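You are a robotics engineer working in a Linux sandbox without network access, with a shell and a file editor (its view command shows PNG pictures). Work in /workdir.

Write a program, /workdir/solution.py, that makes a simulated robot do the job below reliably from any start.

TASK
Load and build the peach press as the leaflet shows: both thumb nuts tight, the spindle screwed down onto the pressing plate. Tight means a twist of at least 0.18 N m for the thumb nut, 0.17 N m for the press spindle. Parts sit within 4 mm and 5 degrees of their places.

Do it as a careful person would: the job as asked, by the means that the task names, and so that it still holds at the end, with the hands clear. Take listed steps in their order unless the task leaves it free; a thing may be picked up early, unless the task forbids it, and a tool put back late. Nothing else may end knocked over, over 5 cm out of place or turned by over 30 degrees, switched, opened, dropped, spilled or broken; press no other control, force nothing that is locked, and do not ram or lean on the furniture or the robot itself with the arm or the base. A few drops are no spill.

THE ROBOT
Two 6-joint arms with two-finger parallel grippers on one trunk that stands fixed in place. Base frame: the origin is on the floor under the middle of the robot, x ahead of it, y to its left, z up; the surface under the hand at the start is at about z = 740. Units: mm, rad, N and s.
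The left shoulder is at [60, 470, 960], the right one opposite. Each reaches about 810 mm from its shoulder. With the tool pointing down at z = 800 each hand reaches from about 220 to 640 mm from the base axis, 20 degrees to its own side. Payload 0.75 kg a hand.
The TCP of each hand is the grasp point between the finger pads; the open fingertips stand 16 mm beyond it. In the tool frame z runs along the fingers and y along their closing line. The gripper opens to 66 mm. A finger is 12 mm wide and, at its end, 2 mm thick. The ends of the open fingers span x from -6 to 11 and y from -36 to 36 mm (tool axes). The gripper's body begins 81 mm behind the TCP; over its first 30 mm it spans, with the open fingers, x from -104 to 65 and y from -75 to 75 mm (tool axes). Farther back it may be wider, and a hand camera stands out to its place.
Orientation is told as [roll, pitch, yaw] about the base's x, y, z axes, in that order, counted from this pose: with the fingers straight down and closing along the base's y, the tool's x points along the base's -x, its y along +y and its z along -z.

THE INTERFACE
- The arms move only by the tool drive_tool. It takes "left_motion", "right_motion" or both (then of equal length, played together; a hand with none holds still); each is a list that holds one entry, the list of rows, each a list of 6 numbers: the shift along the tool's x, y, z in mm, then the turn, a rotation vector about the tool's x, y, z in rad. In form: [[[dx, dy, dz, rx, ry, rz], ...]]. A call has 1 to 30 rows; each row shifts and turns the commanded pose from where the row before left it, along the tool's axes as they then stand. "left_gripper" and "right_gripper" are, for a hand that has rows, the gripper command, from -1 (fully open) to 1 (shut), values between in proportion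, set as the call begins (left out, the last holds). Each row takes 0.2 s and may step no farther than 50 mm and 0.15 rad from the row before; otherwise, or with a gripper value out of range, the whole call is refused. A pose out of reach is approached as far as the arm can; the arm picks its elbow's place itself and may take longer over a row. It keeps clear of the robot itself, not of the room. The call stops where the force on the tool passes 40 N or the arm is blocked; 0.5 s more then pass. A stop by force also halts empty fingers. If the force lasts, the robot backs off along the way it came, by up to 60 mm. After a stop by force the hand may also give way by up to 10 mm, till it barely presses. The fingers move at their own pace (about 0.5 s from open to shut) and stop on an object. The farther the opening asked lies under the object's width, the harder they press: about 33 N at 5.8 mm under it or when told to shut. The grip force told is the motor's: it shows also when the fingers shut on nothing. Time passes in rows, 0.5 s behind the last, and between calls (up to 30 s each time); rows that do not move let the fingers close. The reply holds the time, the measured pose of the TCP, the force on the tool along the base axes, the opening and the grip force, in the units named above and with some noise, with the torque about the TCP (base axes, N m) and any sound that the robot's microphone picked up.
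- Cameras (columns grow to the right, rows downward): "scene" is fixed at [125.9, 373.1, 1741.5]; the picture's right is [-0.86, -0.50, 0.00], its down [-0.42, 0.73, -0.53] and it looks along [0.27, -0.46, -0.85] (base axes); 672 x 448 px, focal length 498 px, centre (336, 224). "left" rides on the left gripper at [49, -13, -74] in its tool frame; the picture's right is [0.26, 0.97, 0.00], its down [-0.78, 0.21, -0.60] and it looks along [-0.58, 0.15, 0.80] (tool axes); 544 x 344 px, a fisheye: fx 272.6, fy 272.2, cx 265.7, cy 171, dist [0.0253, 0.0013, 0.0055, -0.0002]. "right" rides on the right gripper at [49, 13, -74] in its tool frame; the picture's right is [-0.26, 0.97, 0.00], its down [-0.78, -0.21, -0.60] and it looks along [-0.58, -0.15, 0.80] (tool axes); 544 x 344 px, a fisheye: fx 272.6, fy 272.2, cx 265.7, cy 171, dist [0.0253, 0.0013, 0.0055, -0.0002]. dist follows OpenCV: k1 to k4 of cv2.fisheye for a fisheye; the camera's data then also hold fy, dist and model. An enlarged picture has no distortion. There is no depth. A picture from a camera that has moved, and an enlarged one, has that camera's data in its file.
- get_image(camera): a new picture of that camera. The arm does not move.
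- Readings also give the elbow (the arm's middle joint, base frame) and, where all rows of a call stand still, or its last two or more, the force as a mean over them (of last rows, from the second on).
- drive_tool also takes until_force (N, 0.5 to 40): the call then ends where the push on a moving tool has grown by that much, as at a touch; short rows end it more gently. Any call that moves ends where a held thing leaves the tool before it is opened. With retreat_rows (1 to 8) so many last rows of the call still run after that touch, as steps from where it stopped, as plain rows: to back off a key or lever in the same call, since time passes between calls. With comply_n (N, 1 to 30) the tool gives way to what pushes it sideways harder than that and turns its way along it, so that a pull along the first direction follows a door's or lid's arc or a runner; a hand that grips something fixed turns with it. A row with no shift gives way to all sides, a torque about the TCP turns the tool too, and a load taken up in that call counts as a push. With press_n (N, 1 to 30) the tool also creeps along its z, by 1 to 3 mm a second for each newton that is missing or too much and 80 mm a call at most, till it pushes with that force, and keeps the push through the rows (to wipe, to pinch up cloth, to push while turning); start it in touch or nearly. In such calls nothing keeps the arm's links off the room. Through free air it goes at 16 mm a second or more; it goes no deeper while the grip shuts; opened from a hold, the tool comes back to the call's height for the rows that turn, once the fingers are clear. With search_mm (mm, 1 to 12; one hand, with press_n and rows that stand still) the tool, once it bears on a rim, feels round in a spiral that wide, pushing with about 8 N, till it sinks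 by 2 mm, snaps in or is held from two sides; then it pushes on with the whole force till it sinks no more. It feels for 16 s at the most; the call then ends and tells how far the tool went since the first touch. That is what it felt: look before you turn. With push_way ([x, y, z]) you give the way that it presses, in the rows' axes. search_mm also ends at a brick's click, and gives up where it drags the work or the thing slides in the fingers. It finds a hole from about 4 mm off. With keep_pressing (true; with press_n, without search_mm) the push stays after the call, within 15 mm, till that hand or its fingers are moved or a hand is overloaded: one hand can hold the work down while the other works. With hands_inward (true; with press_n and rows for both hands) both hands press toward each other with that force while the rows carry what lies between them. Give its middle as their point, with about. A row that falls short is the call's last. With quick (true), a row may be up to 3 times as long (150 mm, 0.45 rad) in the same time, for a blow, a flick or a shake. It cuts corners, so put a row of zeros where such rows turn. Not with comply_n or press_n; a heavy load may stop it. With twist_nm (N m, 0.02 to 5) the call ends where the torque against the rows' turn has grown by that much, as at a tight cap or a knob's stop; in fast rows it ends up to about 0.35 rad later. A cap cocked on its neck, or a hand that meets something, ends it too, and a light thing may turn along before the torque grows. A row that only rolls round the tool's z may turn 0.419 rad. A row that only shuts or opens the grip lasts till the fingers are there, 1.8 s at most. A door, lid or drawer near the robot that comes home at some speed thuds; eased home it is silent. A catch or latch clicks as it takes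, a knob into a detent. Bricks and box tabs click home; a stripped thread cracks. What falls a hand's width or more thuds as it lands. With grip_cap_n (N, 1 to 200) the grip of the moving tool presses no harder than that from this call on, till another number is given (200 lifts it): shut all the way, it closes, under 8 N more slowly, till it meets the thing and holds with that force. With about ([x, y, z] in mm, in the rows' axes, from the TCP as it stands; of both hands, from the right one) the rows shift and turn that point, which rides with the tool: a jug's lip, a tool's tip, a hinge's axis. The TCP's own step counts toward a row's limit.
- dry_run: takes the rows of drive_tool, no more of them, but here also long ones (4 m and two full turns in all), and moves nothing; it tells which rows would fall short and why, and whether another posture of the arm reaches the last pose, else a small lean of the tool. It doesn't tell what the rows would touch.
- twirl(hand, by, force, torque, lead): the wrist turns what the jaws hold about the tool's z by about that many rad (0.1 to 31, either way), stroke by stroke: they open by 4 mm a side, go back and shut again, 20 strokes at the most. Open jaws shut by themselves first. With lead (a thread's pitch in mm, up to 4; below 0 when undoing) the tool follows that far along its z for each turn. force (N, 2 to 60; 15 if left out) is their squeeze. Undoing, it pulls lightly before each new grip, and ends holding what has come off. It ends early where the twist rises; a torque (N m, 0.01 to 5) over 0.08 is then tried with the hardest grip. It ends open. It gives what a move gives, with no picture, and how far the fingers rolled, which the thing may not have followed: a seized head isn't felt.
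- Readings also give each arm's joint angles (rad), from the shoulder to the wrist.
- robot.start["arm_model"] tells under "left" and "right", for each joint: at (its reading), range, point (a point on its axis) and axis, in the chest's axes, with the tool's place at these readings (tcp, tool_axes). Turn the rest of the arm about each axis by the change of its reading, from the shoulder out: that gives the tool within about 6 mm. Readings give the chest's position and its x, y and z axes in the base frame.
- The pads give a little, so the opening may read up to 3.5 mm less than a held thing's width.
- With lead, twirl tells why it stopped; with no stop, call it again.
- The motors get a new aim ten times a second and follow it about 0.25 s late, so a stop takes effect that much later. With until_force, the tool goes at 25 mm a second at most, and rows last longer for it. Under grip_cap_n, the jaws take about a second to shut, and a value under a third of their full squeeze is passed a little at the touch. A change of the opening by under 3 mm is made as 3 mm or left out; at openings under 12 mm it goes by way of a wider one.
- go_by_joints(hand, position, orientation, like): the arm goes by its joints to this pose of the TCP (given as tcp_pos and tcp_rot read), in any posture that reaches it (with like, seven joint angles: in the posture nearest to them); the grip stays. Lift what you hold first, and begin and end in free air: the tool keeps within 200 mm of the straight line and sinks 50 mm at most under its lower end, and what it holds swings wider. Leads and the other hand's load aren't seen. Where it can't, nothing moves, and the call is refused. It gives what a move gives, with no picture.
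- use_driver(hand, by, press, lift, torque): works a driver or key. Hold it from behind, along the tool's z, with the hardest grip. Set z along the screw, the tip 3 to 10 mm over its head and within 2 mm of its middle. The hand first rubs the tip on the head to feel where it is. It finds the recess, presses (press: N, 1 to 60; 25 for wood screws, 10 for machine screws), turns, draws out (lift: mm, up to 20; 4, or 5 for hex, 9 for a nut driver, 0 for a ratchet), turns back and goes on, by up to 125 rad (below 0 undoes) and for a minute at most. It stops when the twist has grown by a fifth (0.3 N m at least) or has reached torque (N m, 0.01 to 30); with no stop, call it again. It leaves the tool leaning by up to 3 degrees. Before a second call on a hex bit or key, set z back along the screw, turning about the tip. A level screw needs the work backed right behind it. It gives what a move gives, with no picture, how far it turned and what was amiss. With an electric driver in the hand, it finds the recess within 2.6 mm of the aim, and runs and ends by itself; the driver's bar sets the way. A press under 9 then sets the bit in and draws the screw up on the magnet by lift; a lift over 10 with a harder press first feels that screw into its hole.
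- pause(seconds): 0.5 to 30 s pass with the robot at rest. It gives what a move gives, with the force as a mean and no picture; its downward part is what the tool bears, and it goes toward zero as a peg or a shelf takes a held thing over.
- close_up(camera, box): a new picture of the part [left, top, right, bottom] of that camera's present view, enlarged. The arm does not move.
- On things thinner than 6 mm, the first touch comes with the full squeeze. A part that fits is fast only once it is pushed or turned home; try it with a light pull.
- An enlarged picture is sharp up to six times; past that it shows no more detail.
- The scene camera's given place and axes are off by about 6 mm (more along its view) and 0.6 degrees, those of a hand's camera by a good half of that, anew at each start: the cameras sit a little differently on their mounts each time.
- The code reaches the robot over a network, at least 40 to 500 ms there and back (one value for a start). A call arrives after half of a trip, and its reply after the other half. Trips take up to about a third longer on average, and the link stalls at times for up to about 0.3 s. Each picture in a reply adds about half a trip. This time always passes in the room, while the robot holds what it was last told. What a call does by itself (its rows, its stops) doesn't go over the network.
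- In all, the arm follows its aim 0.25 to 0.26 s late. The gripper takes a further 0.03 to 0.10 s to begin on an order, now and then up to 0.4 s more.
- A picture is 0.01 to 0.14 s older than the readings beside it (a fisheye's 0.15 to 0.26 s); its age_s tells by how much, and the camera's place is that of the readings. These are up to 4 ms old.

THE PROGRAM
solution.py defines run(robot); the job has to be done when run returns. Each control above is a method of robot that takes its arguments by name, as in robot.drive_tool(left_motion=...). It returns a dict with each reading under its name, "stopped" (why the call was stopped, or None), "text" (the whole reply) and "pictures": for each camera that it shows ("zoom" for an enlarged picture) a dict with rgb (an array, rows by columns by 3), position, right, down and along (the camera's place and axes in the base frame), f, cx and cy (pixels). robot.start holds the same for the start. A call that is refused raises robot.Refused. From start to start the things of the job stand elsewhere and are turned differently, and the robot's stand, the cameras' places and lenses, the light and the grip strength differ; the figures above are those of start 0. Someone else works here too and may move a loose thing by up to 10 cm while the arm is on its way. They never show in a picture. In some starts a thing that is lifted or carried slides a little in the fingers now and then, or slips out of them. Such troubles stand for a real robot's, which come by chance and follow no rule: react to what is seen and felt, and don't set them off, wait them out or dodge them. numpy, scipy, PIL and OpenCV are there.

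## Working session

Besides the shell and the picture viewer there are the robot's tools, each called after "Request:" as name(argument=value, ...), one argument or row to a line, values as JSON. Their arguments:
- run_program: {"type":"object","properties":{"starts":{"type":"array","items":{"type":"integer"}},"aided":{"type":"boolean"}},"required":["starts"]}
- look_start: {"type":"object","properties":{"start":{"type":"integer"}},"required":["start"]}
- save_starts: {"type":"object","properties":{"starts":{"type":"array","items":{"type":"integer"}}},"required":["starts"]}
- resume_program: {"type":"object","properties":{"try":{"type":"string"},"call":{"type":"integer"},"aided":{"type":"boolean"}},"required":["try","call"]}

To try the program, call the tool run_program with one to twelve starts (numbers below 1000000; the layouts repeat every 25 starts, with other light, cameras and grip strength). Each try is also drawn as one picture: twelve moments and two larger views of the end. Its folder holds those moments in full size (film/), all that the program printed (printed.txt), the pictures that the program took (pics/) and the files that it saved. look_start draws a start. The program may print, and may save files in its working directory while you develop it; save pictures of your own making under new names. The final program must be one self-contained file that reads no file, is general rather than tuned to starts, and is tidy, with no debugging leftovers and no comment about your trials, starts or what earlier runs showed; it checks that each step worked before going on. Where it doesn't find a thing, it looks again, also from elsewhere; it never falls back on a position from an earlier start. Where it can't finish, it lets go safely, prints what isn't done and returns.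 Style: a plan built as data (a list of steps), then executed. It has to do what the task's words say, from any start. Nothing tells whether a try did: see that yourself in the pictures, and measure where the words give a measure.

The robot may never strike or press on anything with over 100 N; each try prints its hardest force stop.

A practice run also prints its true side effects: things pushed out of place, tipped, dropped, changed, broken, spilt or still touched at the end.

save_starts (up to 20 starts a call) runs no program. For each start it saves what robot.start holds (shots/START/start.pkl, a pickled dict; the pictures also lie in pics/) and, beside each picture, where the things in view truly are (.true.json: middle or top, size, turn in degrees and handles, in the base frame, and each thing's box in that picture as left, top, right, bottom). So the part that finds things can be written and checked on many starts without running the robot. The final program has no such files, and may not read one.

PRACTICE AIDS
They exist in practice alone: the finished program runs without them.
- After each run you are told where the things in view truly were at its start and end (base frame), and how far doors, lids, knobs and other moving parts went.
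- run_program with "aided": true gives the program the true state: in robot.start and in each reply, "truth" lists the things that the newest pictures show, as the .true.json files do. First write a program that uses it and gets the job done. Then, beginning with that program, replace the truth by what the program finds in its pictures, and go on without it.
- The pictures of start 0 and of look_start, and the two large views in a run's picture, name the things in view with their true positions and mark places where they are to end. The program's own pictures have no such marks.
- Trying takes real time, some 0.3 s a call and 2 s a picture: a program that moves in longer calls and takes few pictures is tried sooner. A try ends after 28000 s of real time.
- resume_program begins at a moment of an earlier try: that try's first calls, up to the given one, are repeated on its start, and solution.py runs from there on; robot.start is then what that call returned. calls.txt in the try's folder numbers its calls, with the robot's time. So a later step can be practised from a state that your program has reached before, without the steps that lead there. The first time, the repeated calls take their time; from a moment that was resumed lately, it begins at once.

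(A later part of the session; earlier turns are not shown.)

```bash
cd /workdir && cat src/g_grips.py && cat src/i_job.py
```

```text
# ---------------------------------------------------------------- grips

STAND_OFF = 48.0
LINE_OF_SIGHT = unit(np.array([-49.0, 0, 74]))    # from the camera to the pads, in the tool's axes


def pinch(point, lowest, tilt, flip, roll=0.0):
    """A tool pose with the pads at a point, closing along y, and the fingertips down to z = lowest."""
    beyond = (point[2] - lowest - 5.5 * abs(np.sin(tilt))) / (np.cos(tilt) * np.cos(roll))
    return (shift(*point) @ turn('x', roll) @ pointing(0, tilt, flip)
            @ shift(-2 * min(abs(tilt) / 0.2, 1), 0, min(beyond, 16) - 16))


@dataclass
class Grips:
    """The ways to hold a shape, as (tool pose in the shape's frame, cost), and how to work the fingers."""
    ways: list
    width: float
    opening: float
    release: float
    squeeze: float = 200.0
    drop: float = 0.8       # from how high the thing is let go
    overhang: float = 0.0   # how much higher on the bare table, for the fingertips to stay off it
    sight: tuple = (0, 60)  # from how many degrees off its axis the hand's camera measures it well
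    square: bool = False    # whether the pads should lie flat on it when it is seated

    @cached_property
    def tools(self):
        return np.array([tool for tool, _ in self.ways])

    @cached_property
    def costs(self):
        return np.array([cost for _, cost in self.ways])

    @cached_property
    def sight_costs(self):
        angle = np.arccos(-self.tools[:, 2, :3] @ LINE_OF_SIGHT) / DEG
        beyond = np.maximum(np.maximum(self.sight[0] - angle, angle - self.sight[1]), 0)
        return np.where(beyond < 22, (beyond / 12) ** 2, np.inf)

    @cached_property
    def slant_costs(self):
        return np.where(self.square & (np.abs(self.tools[:, 2, 1]) > 0.1), np.inf, 0)


def pinches(point, lowest, tilts=(0, 12, 24, 34, 44), roll=0.0, cost=0.0):
    return [(pinch(point, lowest, tilt * DEG, flip, roll * DEG), cost + (tilt / 45) ** 2)
            for tilt in tilts for flip in (0, np.pi)]


def odd_pinches(point, depth, tilts, roll=0.0):
    """Grips from the side or the foot of a thing, with the fingertips `depth` mm beyond a point."""
    return [(shift(*point) @ turn('x', roll * DEG) @ pointing(0, tilt * DEG, flip) @ shift(-2, 0, depth - 16),
             abs(180 - tilt) / 30) for tilt in tilts for flip in (0, np.pi)]


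EITHER_WAY = (0, 16, -16, 32, -32)
GRIPS = {
    PAN: Grips(pinches((0, 51.3, 19), 11, (*EITHER_WAY, 42, -42), roll=-20), width=2, opening=26, release=15),
    DRAIN: Grips(pinches((0, 0, 4), -2) + pinches((0, 0, 5), 1.2, (0, 12, 24), cost=3), 56, OPEN, 64, drop=3),
    RING: Grips(pinches((0, 0, 9), 2.5), width=52, opening=64, release=OPEN, squeeze=3.5),
    DIVIDER: Grips(pinches((0, 0, 2.5), -3.5) + pinches((0, 0, 3), 1, (0, 12), cost=3), 56, OPEN, OPEN, overhang=4),
    SLEEVE: Grips(pinches((0, 31, 60), 51, EITHER_WAY) + pinches((0, 31, 60), 51, (46, -46), cost=3), 3, 20, 13),
    PRESSER: Grips(pinches((0, 0, 28), 20), width=22, opening=40, release=32, drop=2.5),
    BAR: Grips([way for x in (0, 25, -25, 50, -50) for roll in (0, 14, -14)
                for way in pinches((x, 0, 9), 6 if roll else 3, (0, 15, 30, 42), roll, (x / 25) ** 2 + abs(roll) / 7)],
               width=30, opening=44, release=42, square=True),
    NUT: Grips(pinches((0, 0, 11), 3), width=30, opening=46, release=40, sight=(0, 48)),
    SPINDLE: Grips([(shift(z=69) @ pointing(0, tilt * DEG, flip) @ shift(-2 * (tilt > 0), 0, -back),
                     (tilt + 12 * back) / 100)
                    for back in (4, 10) for tilt in (0, 30, 45, 60, 75, 90, 105, 120) for flip in (0, np.pi)],
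                   width=48, opening=60, release=58, sight=(20, 60)),
}
# A thing that has fallen over is taken up by one of these, for the other hand to take it from there.
ODD_GRIPS = [
    (RING, Grips(odd_pinches((0, 0, 8), 7, [110, 130, 150]), 52, 64, 62, squeeze=3.5)),
    (SLEEVE, Grips(odd_pinches((0, 31, 7), 5, [120, 132, 228, 240]), 3, 20, 13)),
    (PRESSER, Grips(odd_pinches((0, 0, 3.4), 6, [110, 130, 150, 170]), 56, OPEN, OPEN)),
    (BAR, Grips([way for x in (25, -25) for way in odd_pinches((x, 0, 8), 4, [140, 160, 180])], 30, 44, 42)),
    (BAR, Grips([way for x in (30, -30) for way in odd_pinches((x, 0, 8), 6, [140, 160, 180], 90)], 16, 32, 28)),
    (NUT, Grips(odd_pinches((0, 0, 11.2), 7, [118, 132]) + odd_pinches((0, 0, 11), 3.3, [145, 163, 180]), 30, 46, 40)),
    (SPINDLE, Grips(odd_pinches((0, 0, 68), 4, [135, 150]), 48, 60, 58)),
]
# The shut fingertips in the hole of a ring, where they have some play.
POKE = Grips([(shift(z=12.5) @ pointing(0, tilt * DEG, flip) @ shift(-2.5, 0, -16), tilt / 5)
              for tilt in (0, 10) for flip in (0, np.pi)], width=0, opening=0, release=0)
POKE_PLAY = 2.8
HOLES = {BAR: spots((0, *POSTS), [0], 16), NUT: spots([0], [0], 17)}


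def likenesses(shape):
    """The turns after which a shape looks the same."""
    return turn('z', np.arange(0, 2 * np.pi - 1e-6, shape.symmetry or 15 * DEG))


def strain(joints, spare=0.0):
    """The cost of a posture: near a joint's end, the stretched elbow or the straight wrist the arm is less exact."""
    margin = joint_margin(joints)
    cost = (3 * np.maximum(0.25 - margin, 0) + 2 * np.maximum(0.85 - joints[..., 2], 0)
            + 3 * np.maximum(0.65 - joints[..., 4], 0) + 0.08 * np.abs(joints[..., 3]) + 0.04 * np.abs(joints[..., 5]))
    return np.where(margin > spare, cost, np.inf)


def work_postures(arm, tools, rise):
    """The postures met at a thing: gripping it, drawing the fingers away, and holding it `rise` mm higher."""
    return arm.solve(np.stack([tools @ shift(z=-back) for back in (0, 8, 22, STAND_OFF)] + [shift(z=rise) @ tools], -3))


def reach_costs(arm, tools, rise, spare=0.0):
    joints = work_postures(arm, tools, rise)
    smooth = np.abs(joints - joints[..., :1, :]).max((-1, -2)) < 0.7
    return np.where(smooth, strain(joints, spare).max(-1), np.inf)


def work_costs(room, arm, left_out, tools, opening, rise, graze=0.0, spare=0.0):
    """The cost of working at each of the tool poses.

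    It is infinite where the arm lacks more than `graze` mm of room, or a joint has less than `spare` rad left.
    """
    costs = reach_costs(arm, tools, rise, spare)
    possible = np.isfinite(costs)
    if possible.any():
        gaps = room.gaps(arm, work_postures(arm, tools[possible], rise), opening, left_out)
        tips, body = gaps[..., :TIP_SPHERES].min(-1), gaps[..., TIP_SPHERES:].min((-1, -2))
        lacking = np.maximum(np.maximum(-tips[:, 0], 1 - tips[:, 1:].min(1)), 0) + 2 * np.maximum(2 - body, 0)
        costs[possible] += (3 / (1 + tips[:, 1:].min(1).clip(0)) + 6 / (6 + tips[:, 3].clip(0)) + 8 / (4 + body.clip(0))
                            + np.where(lacking > graze, np.inf, 4 * (lacking > 0) + 3 * lacking))
    return costs

# ---------------------------------------------------------------- the job

MOST_MISHAPS = 12
RELAY_COST = 7.0    # of laying a part down on its way, to take it up by a better grip or with the other hand


class Job:
    def __init__(self, robot):
        self.arms = [Arm(robot, side) for side in SHOULDERS]
        self.room = Room(self.arms, [Thing(name, shape) for name, shape in THINGS])
        self.named = {thing.name: thing for thing in self.room.things}
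        self.base = self.named['press base']
        self.scout, self.press = Scout(self.arms, self.room, self.base), Press(self.base, self.room)
        self.hands = Hands(self.arms, self.room, self.scout)
        self.mishaps = 0

    def look_around(self):
        """Calibrates the arms on the press base and finds everything on the table."""
        for arm in self.arms:
            self.room.park(arm)
        views, stations = [], list(SURVEYS)
        while not self.scout.find(self.base, views, spread=[12, 12, 12, 0.05, 0.05, 0.08]):
            if not stations:
                raise Trouble('the press base is nowhere to be seen')
            views += self.scout.survey(stations.pop(0))
        for arm in self.arms:
            self.scout.calibrate(arm)
        while missing := self.scout.find_all(views):
            if not stations:
                raise Trouble('not found: ' + ', '.join(thing.name for thing in missing))
            views += self.scout.survey(stations.pop(0))
        for thing in self.room.things:
            self.room.bed(thing)
        self.scout.find_table_edges(views)
        self.room.floor = TABLE

    def place_base(self, urgent=None):
        """Pulls the base to where the arms can work on it, after clearing its way."""
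        hauler = Hauler(self.hands, self.base, urgent)
        for _ in range(10):
            pull = hauler.next_pull()
            if pull is None:
                return
            post, target, things, arm, wrist = pull
            if things:
                way = [Thing('', BASE, pose) for trail in TRAILS
                       for pose in pulled(self.base.pose, post, target[None], trail)[0]]
                self.careful(things[0], self.hands.set_aside, things[0], keep_clear=way)
            else:
                self.careful(self.base, hauler.pull, post, target, arm, wrist)

    def careful(self, thing, action, *details, **options):
        """Carries out an action with a thing; after a mishap it frees the hands, looks again and gives False."""
        try:
            return action(*details, **options)
        except Trouble as trouble:
            print(f'{thing.name}: {trouble}')
            self.mishaps += 1
            if self.mishaps > MOST_MISHAPS or isinstance(trouble, Stuck):
                raise
            try:
                for arm in self.arms:
                    self.hands.free(arm)
            except Slipped as slip:
                print(f'{thing.name}: {slip}')
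            if isinstance(trouble, OutOfReach):
                self.place_base(thing)
            else:
                self.scout.search(thing)
            return False

    def bring_over(self, arm, seat):
        """Holds the part over its seat and measures both; gives the goal."""
        thing = arm.held
        goal = self.hands.hover(arm, self.press.mouth(seat), seat.entry)
        for _ in range(4):
            if self.hands.measure_load(arm) < seat.match:
                seat.match -= 0.1
                raise Trouble(f'the {thing.name} cannot be made out in the fingers')
            if not self.press.measure(arm.look(carry(goal, around(seat.surround, 0))), [thing]):
                self.scout.search(self.base)
                self.room.make_way(arm)
                goal = self.hands.hover(arm, self.press.mouth(seat), seat.entry)
                continue
            goal = aligned(self.press.mouth(seat), thing.pose, thing.shape)
            above = shift(z=seat.entry + HOVER) @ goal
            error = step_of(invert(above) @ thing.pose)
            if length(error[:2]) < 5 and length(error[3:]) < 4 * DEG:
                return self.onto_pegs(arm, seat, goal) if seat.peg else goal
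            if length(error[3:]) > 20 * DEG:
                break
            arm.straight(above @ invert(arm.in_hand), 8)
            arm.settle(above, arm.in_hand, across=2.5, upright=4, tries=5)
        raise Trouble(f'the {thing.name} could not be lined up with its place')

    def onto_pegs(self, arm, seat, goal):
        """Moves the held part aside, to see each peg that it hides; gives the goal as they stand."""
        home, holes, misses = arm.tool(), np.array(seat.holes), []
        for foot in goal @ shift(holes):
            top = foot[:3, 3] + [0, 0, seat.entry]
            self.hands.peek(arm, top, home)
            view = arm.look(top + around(20, -seat.entry / 2))
            seat.thing.pose = view.tool @ arm.in_hand
            seen = fit(view, seat.peg, foot, [1.8, 1.8, 0.6, 0.004, 0.004, 0], [seat.thing])
            misses.append((seen.pose - foot)[:2, 3] * (seen.edges > 0.4))
        swing = holes @ misses @ goal[:2, 1] / max(holes @ holes, 1)
        return shift(*np.mean(misses, 0)) @ goal @ turn('z', swing)

    def set_in(self, arm, seat):
        """Lowers the held part into its seat, feeling round it if need be, and lets go."""
        thing, grips = arm.held, arm.grips
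        for aside in np.vstack([np.zeros((2, 3)), around(1.2, 0, 4)]):
            goal = self.bring_over(arm, seat)
            if self.hands.lower(arm, shift(*aside) @ goal, seat.entry) < 2 and not self.hands.is_held_up(arm):
                break
            print(f'{thing.name}: it does not go down, trying again')
            arm.straight(shift(z=seat.entry + HOVER) @ goal @ invert(arm.in_hand), 8)
        else:
            raise Trouble(f'the {thing.name} does not go into its place')
        if seat.loose:
            goal = aligned(self.press.place(seat), goal, thing.shape)
            arm.settle(shift(z=grips.drop) @ goal, arm.in_hand, across=0.7, upright=1.2, spin=0.2, tries=6)
            self.press.draw_in(seat)
        self.hands.let_go(arm, grips.release)

    def is_seated(self, arm, seat):
        thing = seat.thing
        view = arm.look(np.vstack([extent(thing, 8), carry(self.press.place(seat), around(70, 0))]))
        self.press.measure(view, [thing])
        if not (seat.peg or seat.thread):
            self.press.inspect(arm, thing)
        goal = aligned(self.press.place(seat), thing.pose, thing.shape)
        seen = refit(view, thing.shape, goal, [2, 2, 1.5, 0.025, 0.025, 0.02], [6, 6, 6, 0.2, 0.2, 0.1], [self.base])
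        if seen.near_merit < 0.45:
            thing.fallen = True
            self.scout.search(thing)
            return False
        thing.pose, thing.seen_from = seen.pose, view.eye
        height, sight = (invert(goal) @ seen.pose)[2, 3], unit(thing.middle - view.eye)
        if -6 < height < 3:
            thing.pose = shift(*-sight * height * sight[2] / (sight[2] ** 2 + 0.06)) @ seen.pose
            error = step_of(invert(aligned(goal, thing.pose, thing.shape)) @ thing.pose)
            if length(error[:2]) < seat.leeway and length(error[3:]) < 3.5 * DEG:
                return True
        print(f'{thing.name}: it does not sit well, taking it up again')
        seat.leeway = max(seat.leeway, min(seat.leeway + 0.5, 3.2))
        return False

    def has_caught(self, seat):
        """Whether a part that left the fingers has come onto its pegs or its thread."""
        thing = seat.thing
        away = step_of(invert(aligned(self.press.place(seat), thing.pose, thing.shape)) @ thing.pose)
        return thing.fallen and length(away[:2]) < 6 and -13 < away[2] < 3 and length(away[3:]) < 8 * DEG

    def try_seat(self, seat):
        thing = seat.thing
        if (seat.peg or seat.thread) and self.has_caught(seat):
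            return True
        pick_costs, grips = self.hands.pick_costs(thing).min(1), GRIPS[thing.shape]
        for spare, demands in ((SPARE, grips.sight_costs + grips.slant_costs), (0.01, grips.sight_costs)):
            put_costs = self.hands.put_costs(thing, self.press.mouth(seat), seat.entry, spare) + demands
            direct, relayed = (pick_costs + put_costs).min(), np.inf
            if direct > RELAY_COST:
                relayed = RELAY_COST + self.hands.best_spot(thing, pick_costs, put_costs, ())[0]
            if np.isfinite(min(direct, relayed)):
                break
        if not np.isfinite(put_costs).any():
            raise OutOfReach('its place is out of reach')
        if direct >= relayed:
            self.hands.set_aside(thing, put_costs)
            return False
        arm = self.hands.pick(thing, put_costs)
        if arm is None:
            return False
        self.set_in(arm, seat)
        return self.is_seated(arm, seat)

    def seat_part(self, name, guides=(), **place):
        thing = self.named[name]
        seat = Seat(thing, guides=[self.named[other] for other in guides], **place)
        if not any(self.careful(thing, self.try_seat, seat) for _ in range(12)):
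            raise Trouble(f'the {name} could not be put in its place')
        self.press.add(thing)

    def try_centring(self, ring, z):
        if not np.isfinite(self.hands.pick_costs(ring, POKE)).any():
            return False
        arm, poke = self.hands.approach(ring, POKE, np.zeros((len(self.arms), 1)))
        for _ in range(5):
            view = arm.look(ring.middle + around(75, -25))
            if not self.press.measure(view, [ring]):
                raise Trouble('the press cannot be made out')
            self.press.inspect(arm, ring)
            place = aligned(self.base.pose @ shift(z=z), ring.pose, RING)
            seen = fit(view, RING, place, [2.5, 2.5, 0.4, 0.004, 0.004, 0], [self.base])
            if seen.edges < 0.45:
                raise Trouble(f'the {ring.name} cannot be made out')
            ring.pose, way = seen.pose, (place - seen.pose)[:2, 3]
            if length(way) < 2.2:
                return True
            self.hands.nudge(arm, ring.pose @ poke, way)
        return False

    def centre_ring(self, name, z):
        """Slides the upper ring back to the middle if the sleeve has pushed it aside."""
        ring = self.named[name]
        self.press.remove(ring)
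        if not any(self.careful(self.base, self.try_centring, ring, z) for _ in range(2)):
            print(f'{name}: it may be off the middle')
        self.press.add(ring)

    def try_screwing(self, thing, thread):
        """Screws a seated part down; tells whether it got tight."""
        self.press.remove(thing)
        try:
            screwing = Screwing(self.hands, self.press, thing, thread)
            twist = screwing.run()
        finally:
            self.press.add(thing)
        if twist < thread.twist:
            raise Trouble(f'the {thing.name} is not tight yet')
        if screwing.left_to_go() > 3.5:
            raise Stuck(f'the {thing.name} is stuck {screwing.left_to_go():.0f} mm over its seat')
        print(f'{thing.name}: tight at {twist:.2f} N m')
        return True

    def screw_part(self, name, **seat):
        thing = self.named[name]
        self.seat_part(name, **seat)
        for _ in range(5):
            if self.careful(self.base, self.try_screwing, thing, seat['thread']):
                return
            if not self.is_on_thread(thing):
                self.press.remove(thing)
                thing.fallen = True
                self.scout.search(thing)
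                self.seat_part(name, **seat)
        raise Trouble(f'the {name} does not get tight')

    def is_on_thread(self, thing):
        pose = self.base.pose @ self.press.seated[thing]
        views = (self.scout.look_down_on(arm, pose[:3, 3], 0, 40) for arm in self.scout.nearest_first(pose[:3, 3]))
        view = next(filter(None, views), None)
        return not view or fit(view, thing.shape, pose, [3, 3, 4, 0.02, 0.02, 0]).near_merit > 0.4

    def stand_clear(self):
        for arm in self.arms:
            self.hands.free(arm)
            self.room.park(arm)


THINGS = [('press base', BASE), ('leaflet', LEAFLET), ('cross bar', BAR), ('first peach ring', RING),
          ('second peach ring', RING), ('press spindle', SPINDLE), ('juice pan', PAN), ('drain plate', DRAIN),
          ('divider plate', DIVIDER), ('pressing plate', PRESSER), ('plate board', BOARD), ('fruit dish', DISH),
          ('first thumb nut', NUT), ('second thumb nut', NUT), ('press sleeve', SLEEVE), ('spindle rest', REST)]

PAN_FLOOR, BAR_TOP = RECESS_FLOOR + 4, POST_TOP + 16
NUT_THREAD = Thread(pitch=1.25, grasp=20, home=BAR_TOP, twist=0.18)
SPINDLE_THREAD = Thread(pitch=1.7, grasp=73, home=PAN_FLOOR + 84, twist=0.17)
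ON_STUD = dict(z=STUD_TOP - 4.5, entry=4.5, leeway=5.5, peg=STUD_END, thread=NUT_THREAD)
PLAN = [
    ('look over the table', Job.look_around, {}),
    ('bring the base within reach', Job.place_base, {}),
    ('juice pan into the base', Job.seat_part,
     dict(name='juice pan', z=RECESS_FLOOR, entry=5, leeway=2.8, surround=115)),
    ('drain plate onto the pin', Job.seat_part,
     dict(name='drain plate', z=PAN_FLOOR, guides=['juice pan'], entry=7, loose=True)),
    ('first peach ring', Job.seat_part, dict(name='first peach ring', z=PAN_FLOOR + 8)),
    ('divider plate', Job.seat_part, dict(name='divider plate', z=PAN_FLOOR + 24)),
    ('second peach ring', Job.seat_part, dict(name='second peach ring', z=PAN_FLOOR + 29)),
    ('sleeve over the stack', Job.seat_part,
     dict(name='press sleeve', z=PAN_FLOOR, guides=['drain plate', 'divider plate'], entry=45, loose=True, leeway=2.5)),
    ('upper ring in the middle', Job.centre_ring, dict(name='second peach ring', z=PAN_FLOOR + 29)),
    ('pressing plate into the sleeve', Job.seat_part,
     dict(name='pressing plate', z=PAN_FLOOR + 45, guides=['press sleeve'], entry=21, loose=True, leeway=2.5)),
    ('cross bar onto the studs', Job.seat_part,
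     dict(name='cross bar', z=POST_TOP, entry=STUD_TOP - POST_TOP, leeway=5.5, peg=BARE_STUD, holes=POSTS)),
    ('first thumb nut, tight', Job.screw_part, dict(name='first thumb nut', x=POST_X, **ON_STUD)),
    ('second thumb nut, tight', Job.screw_part, dict(name='second thumb nut', x=-POST_X, **ON_STUD)),
    ('spindle down onto the pressing plate, tight', Job.screw_part,
     dict(name='press spindle', z=BAR_TOP - 21, guides=['cross bar'], entry=21, leeway=5, thread=SPINDLE_THREAD)),
    ('hands clear', Job.stand_clear, {}),
]


def run(robot):
    job = Job(robot)
    for number, (title, action, details) in enumerate(PLAN):
        try:
            action(job, **details)
        except (Trouble, robot.Refused) as trouble:
            print(f'Stopped: {trouble}. Not done: ' + '; '.join(step[0] for step in PLAN[number:]))
            with suppress(Trouble, robot.Refused):
                job.stand_clear()
            return
        print(f'Done: {title}')
```

```bash
cd /workdir && sed -n 330,712p src/h_builder.py
```

```text
        tools = shift(z=grips.drop) @ goal @ likenesses(arm.held.shape) @ invert(arm.in_hand)
        return work_costs(self.room, arm, [arm.held], tools, grips.release, entry + HOVER, graze=6, spare=-0.02)

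    def hover(self, arm, goal, entry):
        """Brings what the arm holds over a goal, turned as suits the arm."""
        costs = self.hold_costs(arm, goal, entry)
        if not np.isfinite(costs.min()):
            raise Trouble(f'the {arm.held.name} cannot be put down there as it is held')
        goal = goal @ likenesses(arm.held.shape)[costs.argmin()]
        self.room.travel(arm, arm.solve(shift(z=entry + HOVER) @ goal @ invert(arm.in_hand)))
        return goal

    def peek(self, arm, top, home):
        """Shifts the hand from its home pose, for its camera to look past fingers and load down on a peg's top."""
        tools = shift(*grid(np.arange(-160, 161, 8), np.arange(-160, 161, 8))) @ home
        eye, seen = arm.mount[:3, 3], carry(invert(tools @ arm.mount), top[None])[:, 0]
        rays = eye + np.linspace(0.25, 0.95, 24)[:, None, None] * (carry(invert(tools), top[None])[:, 0] - eye)
        gaps = np.minimum(Balls(hand_spheres(arm.opening)).distance(rays),
                          arm.held.shape.distance(carry(invert(arm.in_hand), rays)))
        slant = np.arccos(-unit(top - (tools @ arm.mount)[:, :3, 3])[:, 2])
        joints = arm.solve(tools)
        costs = (slant / (15 * DEG) + 2 * np.maximum(7 - gaps.min(0), 0) + strain(joints, -0.03)
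                 + 20 * (np.abs(seen[:, :2]) > seen[:, 2:] * [0.8, 0.56]).any(-1)
                 + length(tools[:, :3, 3] - home[:3, 3]) / 50)
        costs[self.room.clearance(arm, joints) < min(self.room.clearance(arm, arm.solve(home)) - 1, 8)] = np.inf
        if np.isfinite(costs.min()):
            arm.straight(tools[costs.argmin()], 12)

    def measure_load(self, arm):
        """Finds how the held thing lies in the fingers; gives how well that matches the picture."""
        thing = arm.held
        thing.pose = arm.tool() @ arm.in_hand
        view = arm.look(extent(thing, 10))
        if arm.opening < max(arm.grips.width - 8, EMPTY):
            raise Slipped(f'the {arm.drop(fallen=True).name} is gone from the fingers')
        seen = fit_held(view, thing.shape, view.tool @ arm.in_hand, [self.scout.base])
        if seen.edges > 0.48:
            arm.in_hand = invert(view.tool) @ seen.pose
        thing.pose = view.tool @ arm.in_hand
        return seen.edges

    def is_held_up(self, arm):
        """Whether some of the held thing has slid up in the fingers since it was last measured."""
        before, points = arm.in_hand, arm.held.shape.creases[::5, 0]
        self.measure_load(arm)
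        slide = carry(aligned(arm.in_hand, before, arm.held.shape), points) - carry(before, points)
        return (slide @ arm.tool()[2, :3]).max() > 3

    def lower(self, arm, goal, entry, exact=True):
        """Lowers the held thing to where it can be let go; gives by how much it stays above that."""
        drop, slack = arm.grips.drop, 1 if exact else 4
        spin = 0.35 * DEG if arm.held.shape.symmetry and exact else 5 * DEG
        first = max(entry + 2.5, drop + 4)
        arm.straight(shift(z=first + 5) @ goal @ invert(arm.in_hand), 8)
        arm.settle(shift(z=first) @ goal, arm.in_hand, across=0.55 * slack, spin=spin, tries=12)
        for height in np.linspace(first, drop, int((first - drop) / 6) + 2)[1:]:
            for _ in range(2):
                upright = 0.8 if height == drop else 2
                arm.settle(shift(z=height) @ goal, arm.in_hand, 0.9 * slack, upright, 2 * spin, tries=3)
                reached = (arm.tool() @ arm.in_hand - goal)[2, 3]
                if reached < height + (1.5 if height == drop else 3):
                    break
            else:
                break
        return reached - drop


CLOSE_TO_BASE = [2, 2, 1.2, 0.006, 0.006, 0.015]     # the doubt in a pose of the base that was measured lately


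class Press:
    """The press as it grows: each seated part becomes a piece of the base's shape."""

    def __init__(self, base, room):
        self.base, self.room, self.seated = base, room, {}

    def mouth(self, seat):
        """The seat, lined up with its guides."""
        middle = np.mean([self.seated[thing][:2, 3] for thing in seat.guides] or [[seat.x, 0]], 0)
        return self.base.pose @ shift(*middle, seat.z)

    def place(self, seat):
        return self.base.pose @ shift(seat.x, 0, seat.z) if seat.loose else self.mouth(seat)

    def draw_in(self, seat):
        """Takes note that the guides of a seat have come along to the middle."""
        for thing in seat.guides:
            self.seated[thing][:2, 3] /= max(length(self.seated[thing][:2, 3]), 1)
        self.reshape()

    def measure(self, view, others):
        """Corrects the press's pose from a view; tells whether the view shows it."""
        places = []
        for spread in (CLOSE_TO_BASE, [9, 9, 2, 0.01, 0.01, 0.08]):
            seen = fit(view, self.base.shape, on_table(self.base.pose), spread, others)
            confirmed = any(length(seen.pose[:3, 3] - place) < 2 for place in places)
            places.append(seen.pose[:3, 3])
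            if seen.edges > (0.33 if confirmed else 0.45):
                self.base.pose = seen.pose
                return True
        return False

    def inspect(self, arm, thing):
        """Measures the base by its own edges, past a part just put down, and how pan and sleeve have shifted on it."""
        view = arm.look(carry(self.base.pose, around(100, BASE_TOP)))
        for part, pose in self.seated.items():
            part.pose = self.base.pose @ pose
        parts = [*self.seated, thing]
        bare = fit(view, BASE, on_table(self.base.pose), CLOSE_TO_BASE, parts)
        if bare.edges < 0.6:
            return
        self.base.pose = bare.pose
        for part, pose in self.seated.items():
            if part.shape in (PAN, SLEEVE):
                others = [other for other in parts if other is not part] + [Thing('', BASE, bare.pose)]
                seen = fit(view, part.shape, bare.pose @ pose, [1.5, 1.5, 0.3, 0.003, 0.003, 0], others)
                if seen.edges > 0.6:
                    pose[:2, 3] = (invert(bare.pose) @ seen.pose)[:2, 3]
        self.reshape()

    def add(self, thing):
        self.seated[thing] = invert(self.base.pose) @ thing.pose
        self.room.things.remove(thing)
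        self.reshape()

    def remove(self, thing):
        thing.pose = self.base.pose @ self.seated.pop(thing)
        self.room.things.append(thing)
        self.reshape()

    def reshape(self):
        self.base.shape = Shape(BASE.solids + [Placed(thing.shape, pose) for thing, pose in self.seated.items()],
                                paints=BASE.paints, symmetry=BASE.symmetry)


# ---------------------------------------------------------------- bringing the base within reach

PULL_HEIGHT = 50.0
TRAILS = np.array([170.0, 250.0, 400.0])    # a pulled base swings round behind its post like a trailer this long


def pulled(pose, post, targets, trail, stages=9):
    """The poses that the base goes through while a post is pulled straight to each target."""
    start = carry(pose, np.array([[post, 0, 0]]))[0, :2]
    ways = (targets - start)[:, None] * np.linspace(0, 1, stages)[:, None]
    yaw = heading(pose[:3, 0])
    aside = wrap(yaw + np.pi * (post < 0) - heading(ways[:, -1:]))
    yaws = yaw - aside + 2 * np.arctan(np.tan(aside / 2) * np.exp(-length(ways) / trail))
    return shift(*np.moveaxis(start + ways, -1, 0), TABLE) @ turn('z', yaws) @ shift(-post)


class Hauler:
    """Pulls the base by a post to where the arms can work on it, above all with an `urgent` part."""

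    def __init__(self, hands, base, urgent=None):
        self.hands, self.room, self.arms, self.base, self.urgent = hands, hands.room, hands.arms, base, urgent

    def awkwardness(self, poses):
        """How badly the base would stand: the nuts and spindle need an upright hand, the parts an arm on their side."""
        shoulders = np.array([arm.shoulder[:2] for arm in self.arms])
        screws = carry(poses, spots((*POSTS, 0), [0], 0))[..., None, :2]
        far = length(screws - shoulders)
        cost = (np.maximum(far.min(-1) - 515, 0) / 32) ** 2 + 30 * np.maximum(far.min(-1) - 560, 0).clip(0, 100) ** 0.5
        cost = cost.sum(-1)
        past_posts = np.abs(unit(screws[..., 2, :, :] - shoulders) @ poses[..., :2, 1:2])[..., 0]
        for thing in self.room.others():
            if thing.shape in GRIPS:
                fetch, screwed = length(thing.middle[:2] - shoulders), thing.shape is NUT
                put = far[..., :2, :].max(-2) + 110 if screwed else far[..., 2, :]
                stretch = np.maximum(np.maximum(put, fetch * (fetch > 690)) - 610, 0)
                beyond = put - (615 + 60 * past_posts if thing.shape in (RING, DIVIDER) else 675)
                direct = (stretch / 110) ** 2 + 9 * (beyond > 0) + 9 * (fetch > 720)
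                cost = cost + np.minimum(direct.min(-1), 2.5)
                if thing is self.urgent:
                    cost = cost + (np.maximum(beyond + 40, 0) / 5 + 99 * (fetch > 720)).min(-1)
        corners = carry(poses, spots((-100, 100), (-65, 65), 0))
        return cost + np.maximum(self.room.front + 12 - corners[..., 0].min(-1), 0)

    def in_the_way(self, thing, poses):
        """Whether the base would come too close to a thing on each of these ways."""
        points = carry(thing.pose, thing.shape.creases[::len(thing.shape.creases) // 40, 0])

        def gap(frames):
            local = np.abs(carry(invert(frames), points[points[:, 2] < TABLE + 160]))
            return corner_distance(local[..., 0] - 100, local[..., 1] - 65).min(-1)

        needed = np.minimum(gap(self.base.pose) - 2 + 25 * np.linspace(0, 1, poses.shape[-3]), 14)
        return (gap(poses) < needed).any((0, -1))

    def pulls(self):
        """All pulls as (cost, post, target, things in the way), the cheapest first."""
        targets = np.array(grid(np.arange(180, 640, 18.0), np.arange(-380, 380, 18.0))).T
        options = []
        for post in POSTS:
            poses = np.array([pulled(self.base.pose, post, targets, trail) for trail in TRAILS])
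            ends = self.awkwardness(poses[:, :, -1])
            far = length(targets - carry(self.base.pose, np.array([[post, 0, 0]]))[0, :2])
            costs = (ends.max(0) + ends[1]) / 2 + length(poses[1, :, -1, :3, 3] - self.base.pose[:3, 3]) / 200
            costs += np.abs(wrap(heading(poses[0, :, -1, :3, 0]) - heading(poses[2, :, -1, :3, 0]))) * 2
            chosen = np.flatnonzero((costs < self.awkwardness(self.base.pose)) & (far > 12))
            hit = {thing: self.in_the_way(thing, poses[:, chosen]) for thing in self.room.others(self.base)}
            for number, index in enumerate(chosen):
                things = [thing for thing in hit if hit[thing][number]]
                if all(thing.shape in GRIPS for thing in things):
                    options.append((costs[index] + 1.5 * len(things), post, targets[index], things))
        return sorted(options, key=lambda option: option[0])

    def grip_for(self, post, target, left_out):
        """The arm and the tool pose that can hold the post all along the pull, with a finger behind it; or None."""
        start = self.base.pose
        way = unit(target - carry(start, np.array([[post, 0, 0]]))[0, :2])
        stages = pulled(start, post, target[None] + 10 * way, TRAILS[1], 4)[0]
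        places = carry(stages, np.array([[post, 0, PULL_HEIGHT - 8]]))[:, 0]
        turns = pointing(*grid(np.radians(range(0, 360, 10)), np.radians([34, 42, 52]), [0, np.pi])) @ shift(-2, 0, -2)
        square = np.abs(turns[:, :2, 1] @ way)
        costs = np.tile(np.where(square > 0.78, 40 * (1 - square), np.inf), (len(self.arms), 1))
        for self.base.pose, place in zip(stages, places):
            for side, arm in enumerate(self.arms):
                open_ways = np.isfinite(costs[side])
                costs[side, open_ways] += work_costs(self.room, arm, left_out, shift(*place) @ turns[open_ways], 44, 0)
        self.base.pose = start
        side, best = np.unravel_index(costs.argmin(), costs.shape)
        return (self.arms[side], turns[best]) if np.isfinite(costs.min()) else None

    def next_pull(self):
        """The best pull that an arm can make, or None if the base stands well enough."""
        now = self.awkwardness(self.base.pose)
        for cost, post, target, things in self.pulls()[:150:3]:
            grip = cost < now - 1.5 and self.grip_for(post, target, things)
            if grip:
                return post, target, things, *grip
        return None

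    def pull(self, post, target, arm, wrist):
        def holding():
            return shift(*carry(self.base.pose, np.array([[post, 0, PULL_HEIGHT]]))[0]) @ wrist

        self.room.make_way(arm)
        self.room.travel(arm, arm.solve(holding() @ shift(z=-STAND_OFF)))
        expected = holding()
        if not self.find_base(arm, 3) or length(holding()[:3, 3] - expected[:3, 3]) > 8:
            return
        arm.grip(44)
        arm.straight(holding() @ shift(z=-15), 10)
        arm.settle(holding(), across=1.5, upright=2.5, spin=3 * DEG, tries=5)
        arm.grip(0)
        if 11 < arm.opening < 19:
            start, sag = arm.tool(), arm.sag.copy()
            origin = reached = carry(self.base.pose, np.array([[post, 0, 0]]))[0, :2]
            for lead in (10, 14, 18, 22, 26, 30):
                if (target - reached) @ unit(target - origin) < 3 or arm.opening < 11:
                    break
                arm.straight(shift(*target - origin + lead * unit(target - reached)) @ start, 9)
                arm.sag, reached = sag.copy(), origin + (arm.tool() - start)[:2, 3]
            arm.relax()
            self.base.pose = pulled(self.base.pose, post, reached[None], TRAILS[1])[0, -1]
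        self.hands.let_go(arm, 44)
        self.hands.scout.search(self.base, lost=False)

    def find_base(self, arm, across):
        seen = fit(arm.look(extent(self.base, 10)), self.base.shape, self.base.pose, doubt(self.base.shape, across))
        if seen.edges > 0.5:
            self.base.pose = on_table(seen.pose)
        else:
            self.hands.scout.search(self.base)
        return seen.edges > 0.5


# ---------------------------------------------------------------- threads

ROLLS = np.linspace(-2.8, 2.8, 41)


class Screwing:
    """Turns a nut or the spindle down its thread, stroke by stroke, with the hand upright over it."""

    def __init__(self, hands, press, thing, thread):
        self.hands, self.room, self.press, self.thing, self.thread = hands, hands.room, press, thing, thread
        self.opening = min(GRIPS[thing.shape].width + 14, OPEN)
        cost, self.arm, self.first, self.last = min(map(self.stroke_of, hands.arms), key=lambda way: way[0])
        if not np.isfinite(cost):
            raise OutOfReach(f'no arm can turn the {thing.name} where the press stands')

    def posture(self, arm, roll, above=0.0):
        joints = arm.solve(shift(*self.thing.pose[:3, 3] + [0, 0, self.thread.grasp + above]) @ DOWN)
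        return np.where(np.arange(6) == 5, np.asarray(roll)[..., None], joints)

    def stroke_of(self, arm):
        """The longest stroke that an arm has room for: its cost, the arm, and the rolls at its ends."""
        postures = self.posture(arm, ROLLS)
        free = self.room.clearance(arm, postures, self.opening, [self.thing, self.press.base]) > 10
        runs = np.split(np.arange(len(ROLLS)), np.flatnonzero(np.diff(free)) + 1)
        run = max(runs, key=lambda run: free[run].sum())
        cost = reach_costs(arm, arm.tool(self.posture(arm, 0.0)), 0) + (20 / len(run) if free[run[0]] else np.inf)
        return cost, arm, ROLLS[run[0]], ROLLS[run[-1]]

    def left_to_go(self):
        return (invert(self.press.base.pose) @ self.thing.pose)[2, 3] - self.thread.home

    def measure(self, across, view=None):
        """Corrects the pose of the turned thing from a picture; tells whether that shows it."""
        view = view or self.arm.look(extent(self.thing, 9 + 4 * across))
        level = shift(*self.thing.pose[:3, 3]) @ turn('z', heading(self.thing.pose[:3, 0]))
        seen = fit(view, self.thing.shape, level, [across, across, 2.5, 0.02, 0.02, 0], [self.press.base])
        if seen.near_merit > 0.45:
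            self.thing.pose = seen.pose
        return seen.near_merit > 0.45

    def centre(self, roll, above=0.0):
        self.arm.settle(self.arm.tool(self.posture(self.arm, roll, above)), across=0.9, upright=1.2, spin=0.2, tries=5)

    def approach(self):
        """Brings the open fingers round the thing; False where it or the press is not seen in its place."""
        arm, thing = self.arm, self.thing
        self.room.make_way(arm)
        self.room.travel(arm, self.posture(arm, self.first, STAND_OFF - 15))
        arm.grip(OPEN)
        view, on_base = arm.look(extent(thing, 45)), invert(self.press.base.pose) @ thing.pose
        if not self.press.measure(view, [thing]):
            return False
        thing.pose = self.press.base.pose @ on_base
        if not self.measure(3, view):
            return False
        self.centre(self.first, 20)
        return arm.straight(arm.tool(self.posture(arm, self.first, 2)), 8)

    def stroke(self):
        """Runs the thing down with a moderate grip; tells whether it met its seat."""
        arm, start = self.arm, self.arm.joints[5]
        arm.grip(0, 16)
        arm.straight(shift(z=-1) @ arm.tool())
        feed = self.thread.pitch * (self.last - start) / (2 * np.pi)
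        pace = 0.4 if self.left_to_go() > 1.5 * feed + 1 else 0.14
        seated = not arm.roll(self.last - start, feed, pace, twist_nm=0.12)
        arm.grip(self.opening)
        self.thing.pose = shift(z=-self.thread.pitch * (arm.joints[5] - start) / (2 * np.pi)) @ self.thing.pose
        return seated

    def tighten(self):
        """Turns on in small steps with the hardest grip; gives the torque that the thing withstood.

        The pads slip over the facets of a knurl, so the steps go on until they have met a corner.
        Under load they are smaller, as the thread may come to a hard stop.
        """
        arm = self.arm
        arm.roll(0.1)
        friction = np.mean([arm.twist() for _ in range(4) if arm.roll(0.01)])
        arm.grip(0)
        twists, end = [0.0], arm.aim[5] + 0.7
        while (arm.aim[5] < end and np.mean(twists[-2:]) < self.thread.twist + 0.16
               and arm.roll(0.025 if twists[-1] < 0.2 else 0.013)):
            twists.append(arm.twist() - friction)
        arm.grip(self.opening)
        return np.convolve(twists, [0.5, 0.5]).max()

    def wind_back(self):
        """Rolls the open hand back for the next stroke, centred on the thing and with the fingertips over the bar."""
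        arm = self.arm
        if not arm.aim_known:
            arm.take_aim()
            self.measure(3)
        offset = (invert(self.thing.pose) @ arm.tool())[:3, 3] - [0, 0, self.thread.grasp]
        if offset[2] < -1.5 or length(offset[:2]) > 3:
            self.centre(arm.joints[5], 1)
        arm.roll(self.first - arm.aim[5])
        return self.measure(1) or self.measure(4)

    def run(self):
        """Gives the torque that was reached; it breaks off where the thing is not seen in its place."""
        if not self.approach():
            return 0.0
        seated, twists = False, [0.0]
        for _ in range(int(12 * 5.6 / (self.last - self.first)) + 4):
            self.centre(self.first)
            if seated:
                twists.append(self.tighten())
                seated = twists[-1] > 0.14
            else:
                seated = self.stroke()
            if twists[-1] > self.thread.twist + 0.12 or len(twists) > 5 or not self.wind_back():
                break
        self.hands.let_go(self.arm, self.opening)
        return max(twists)
```

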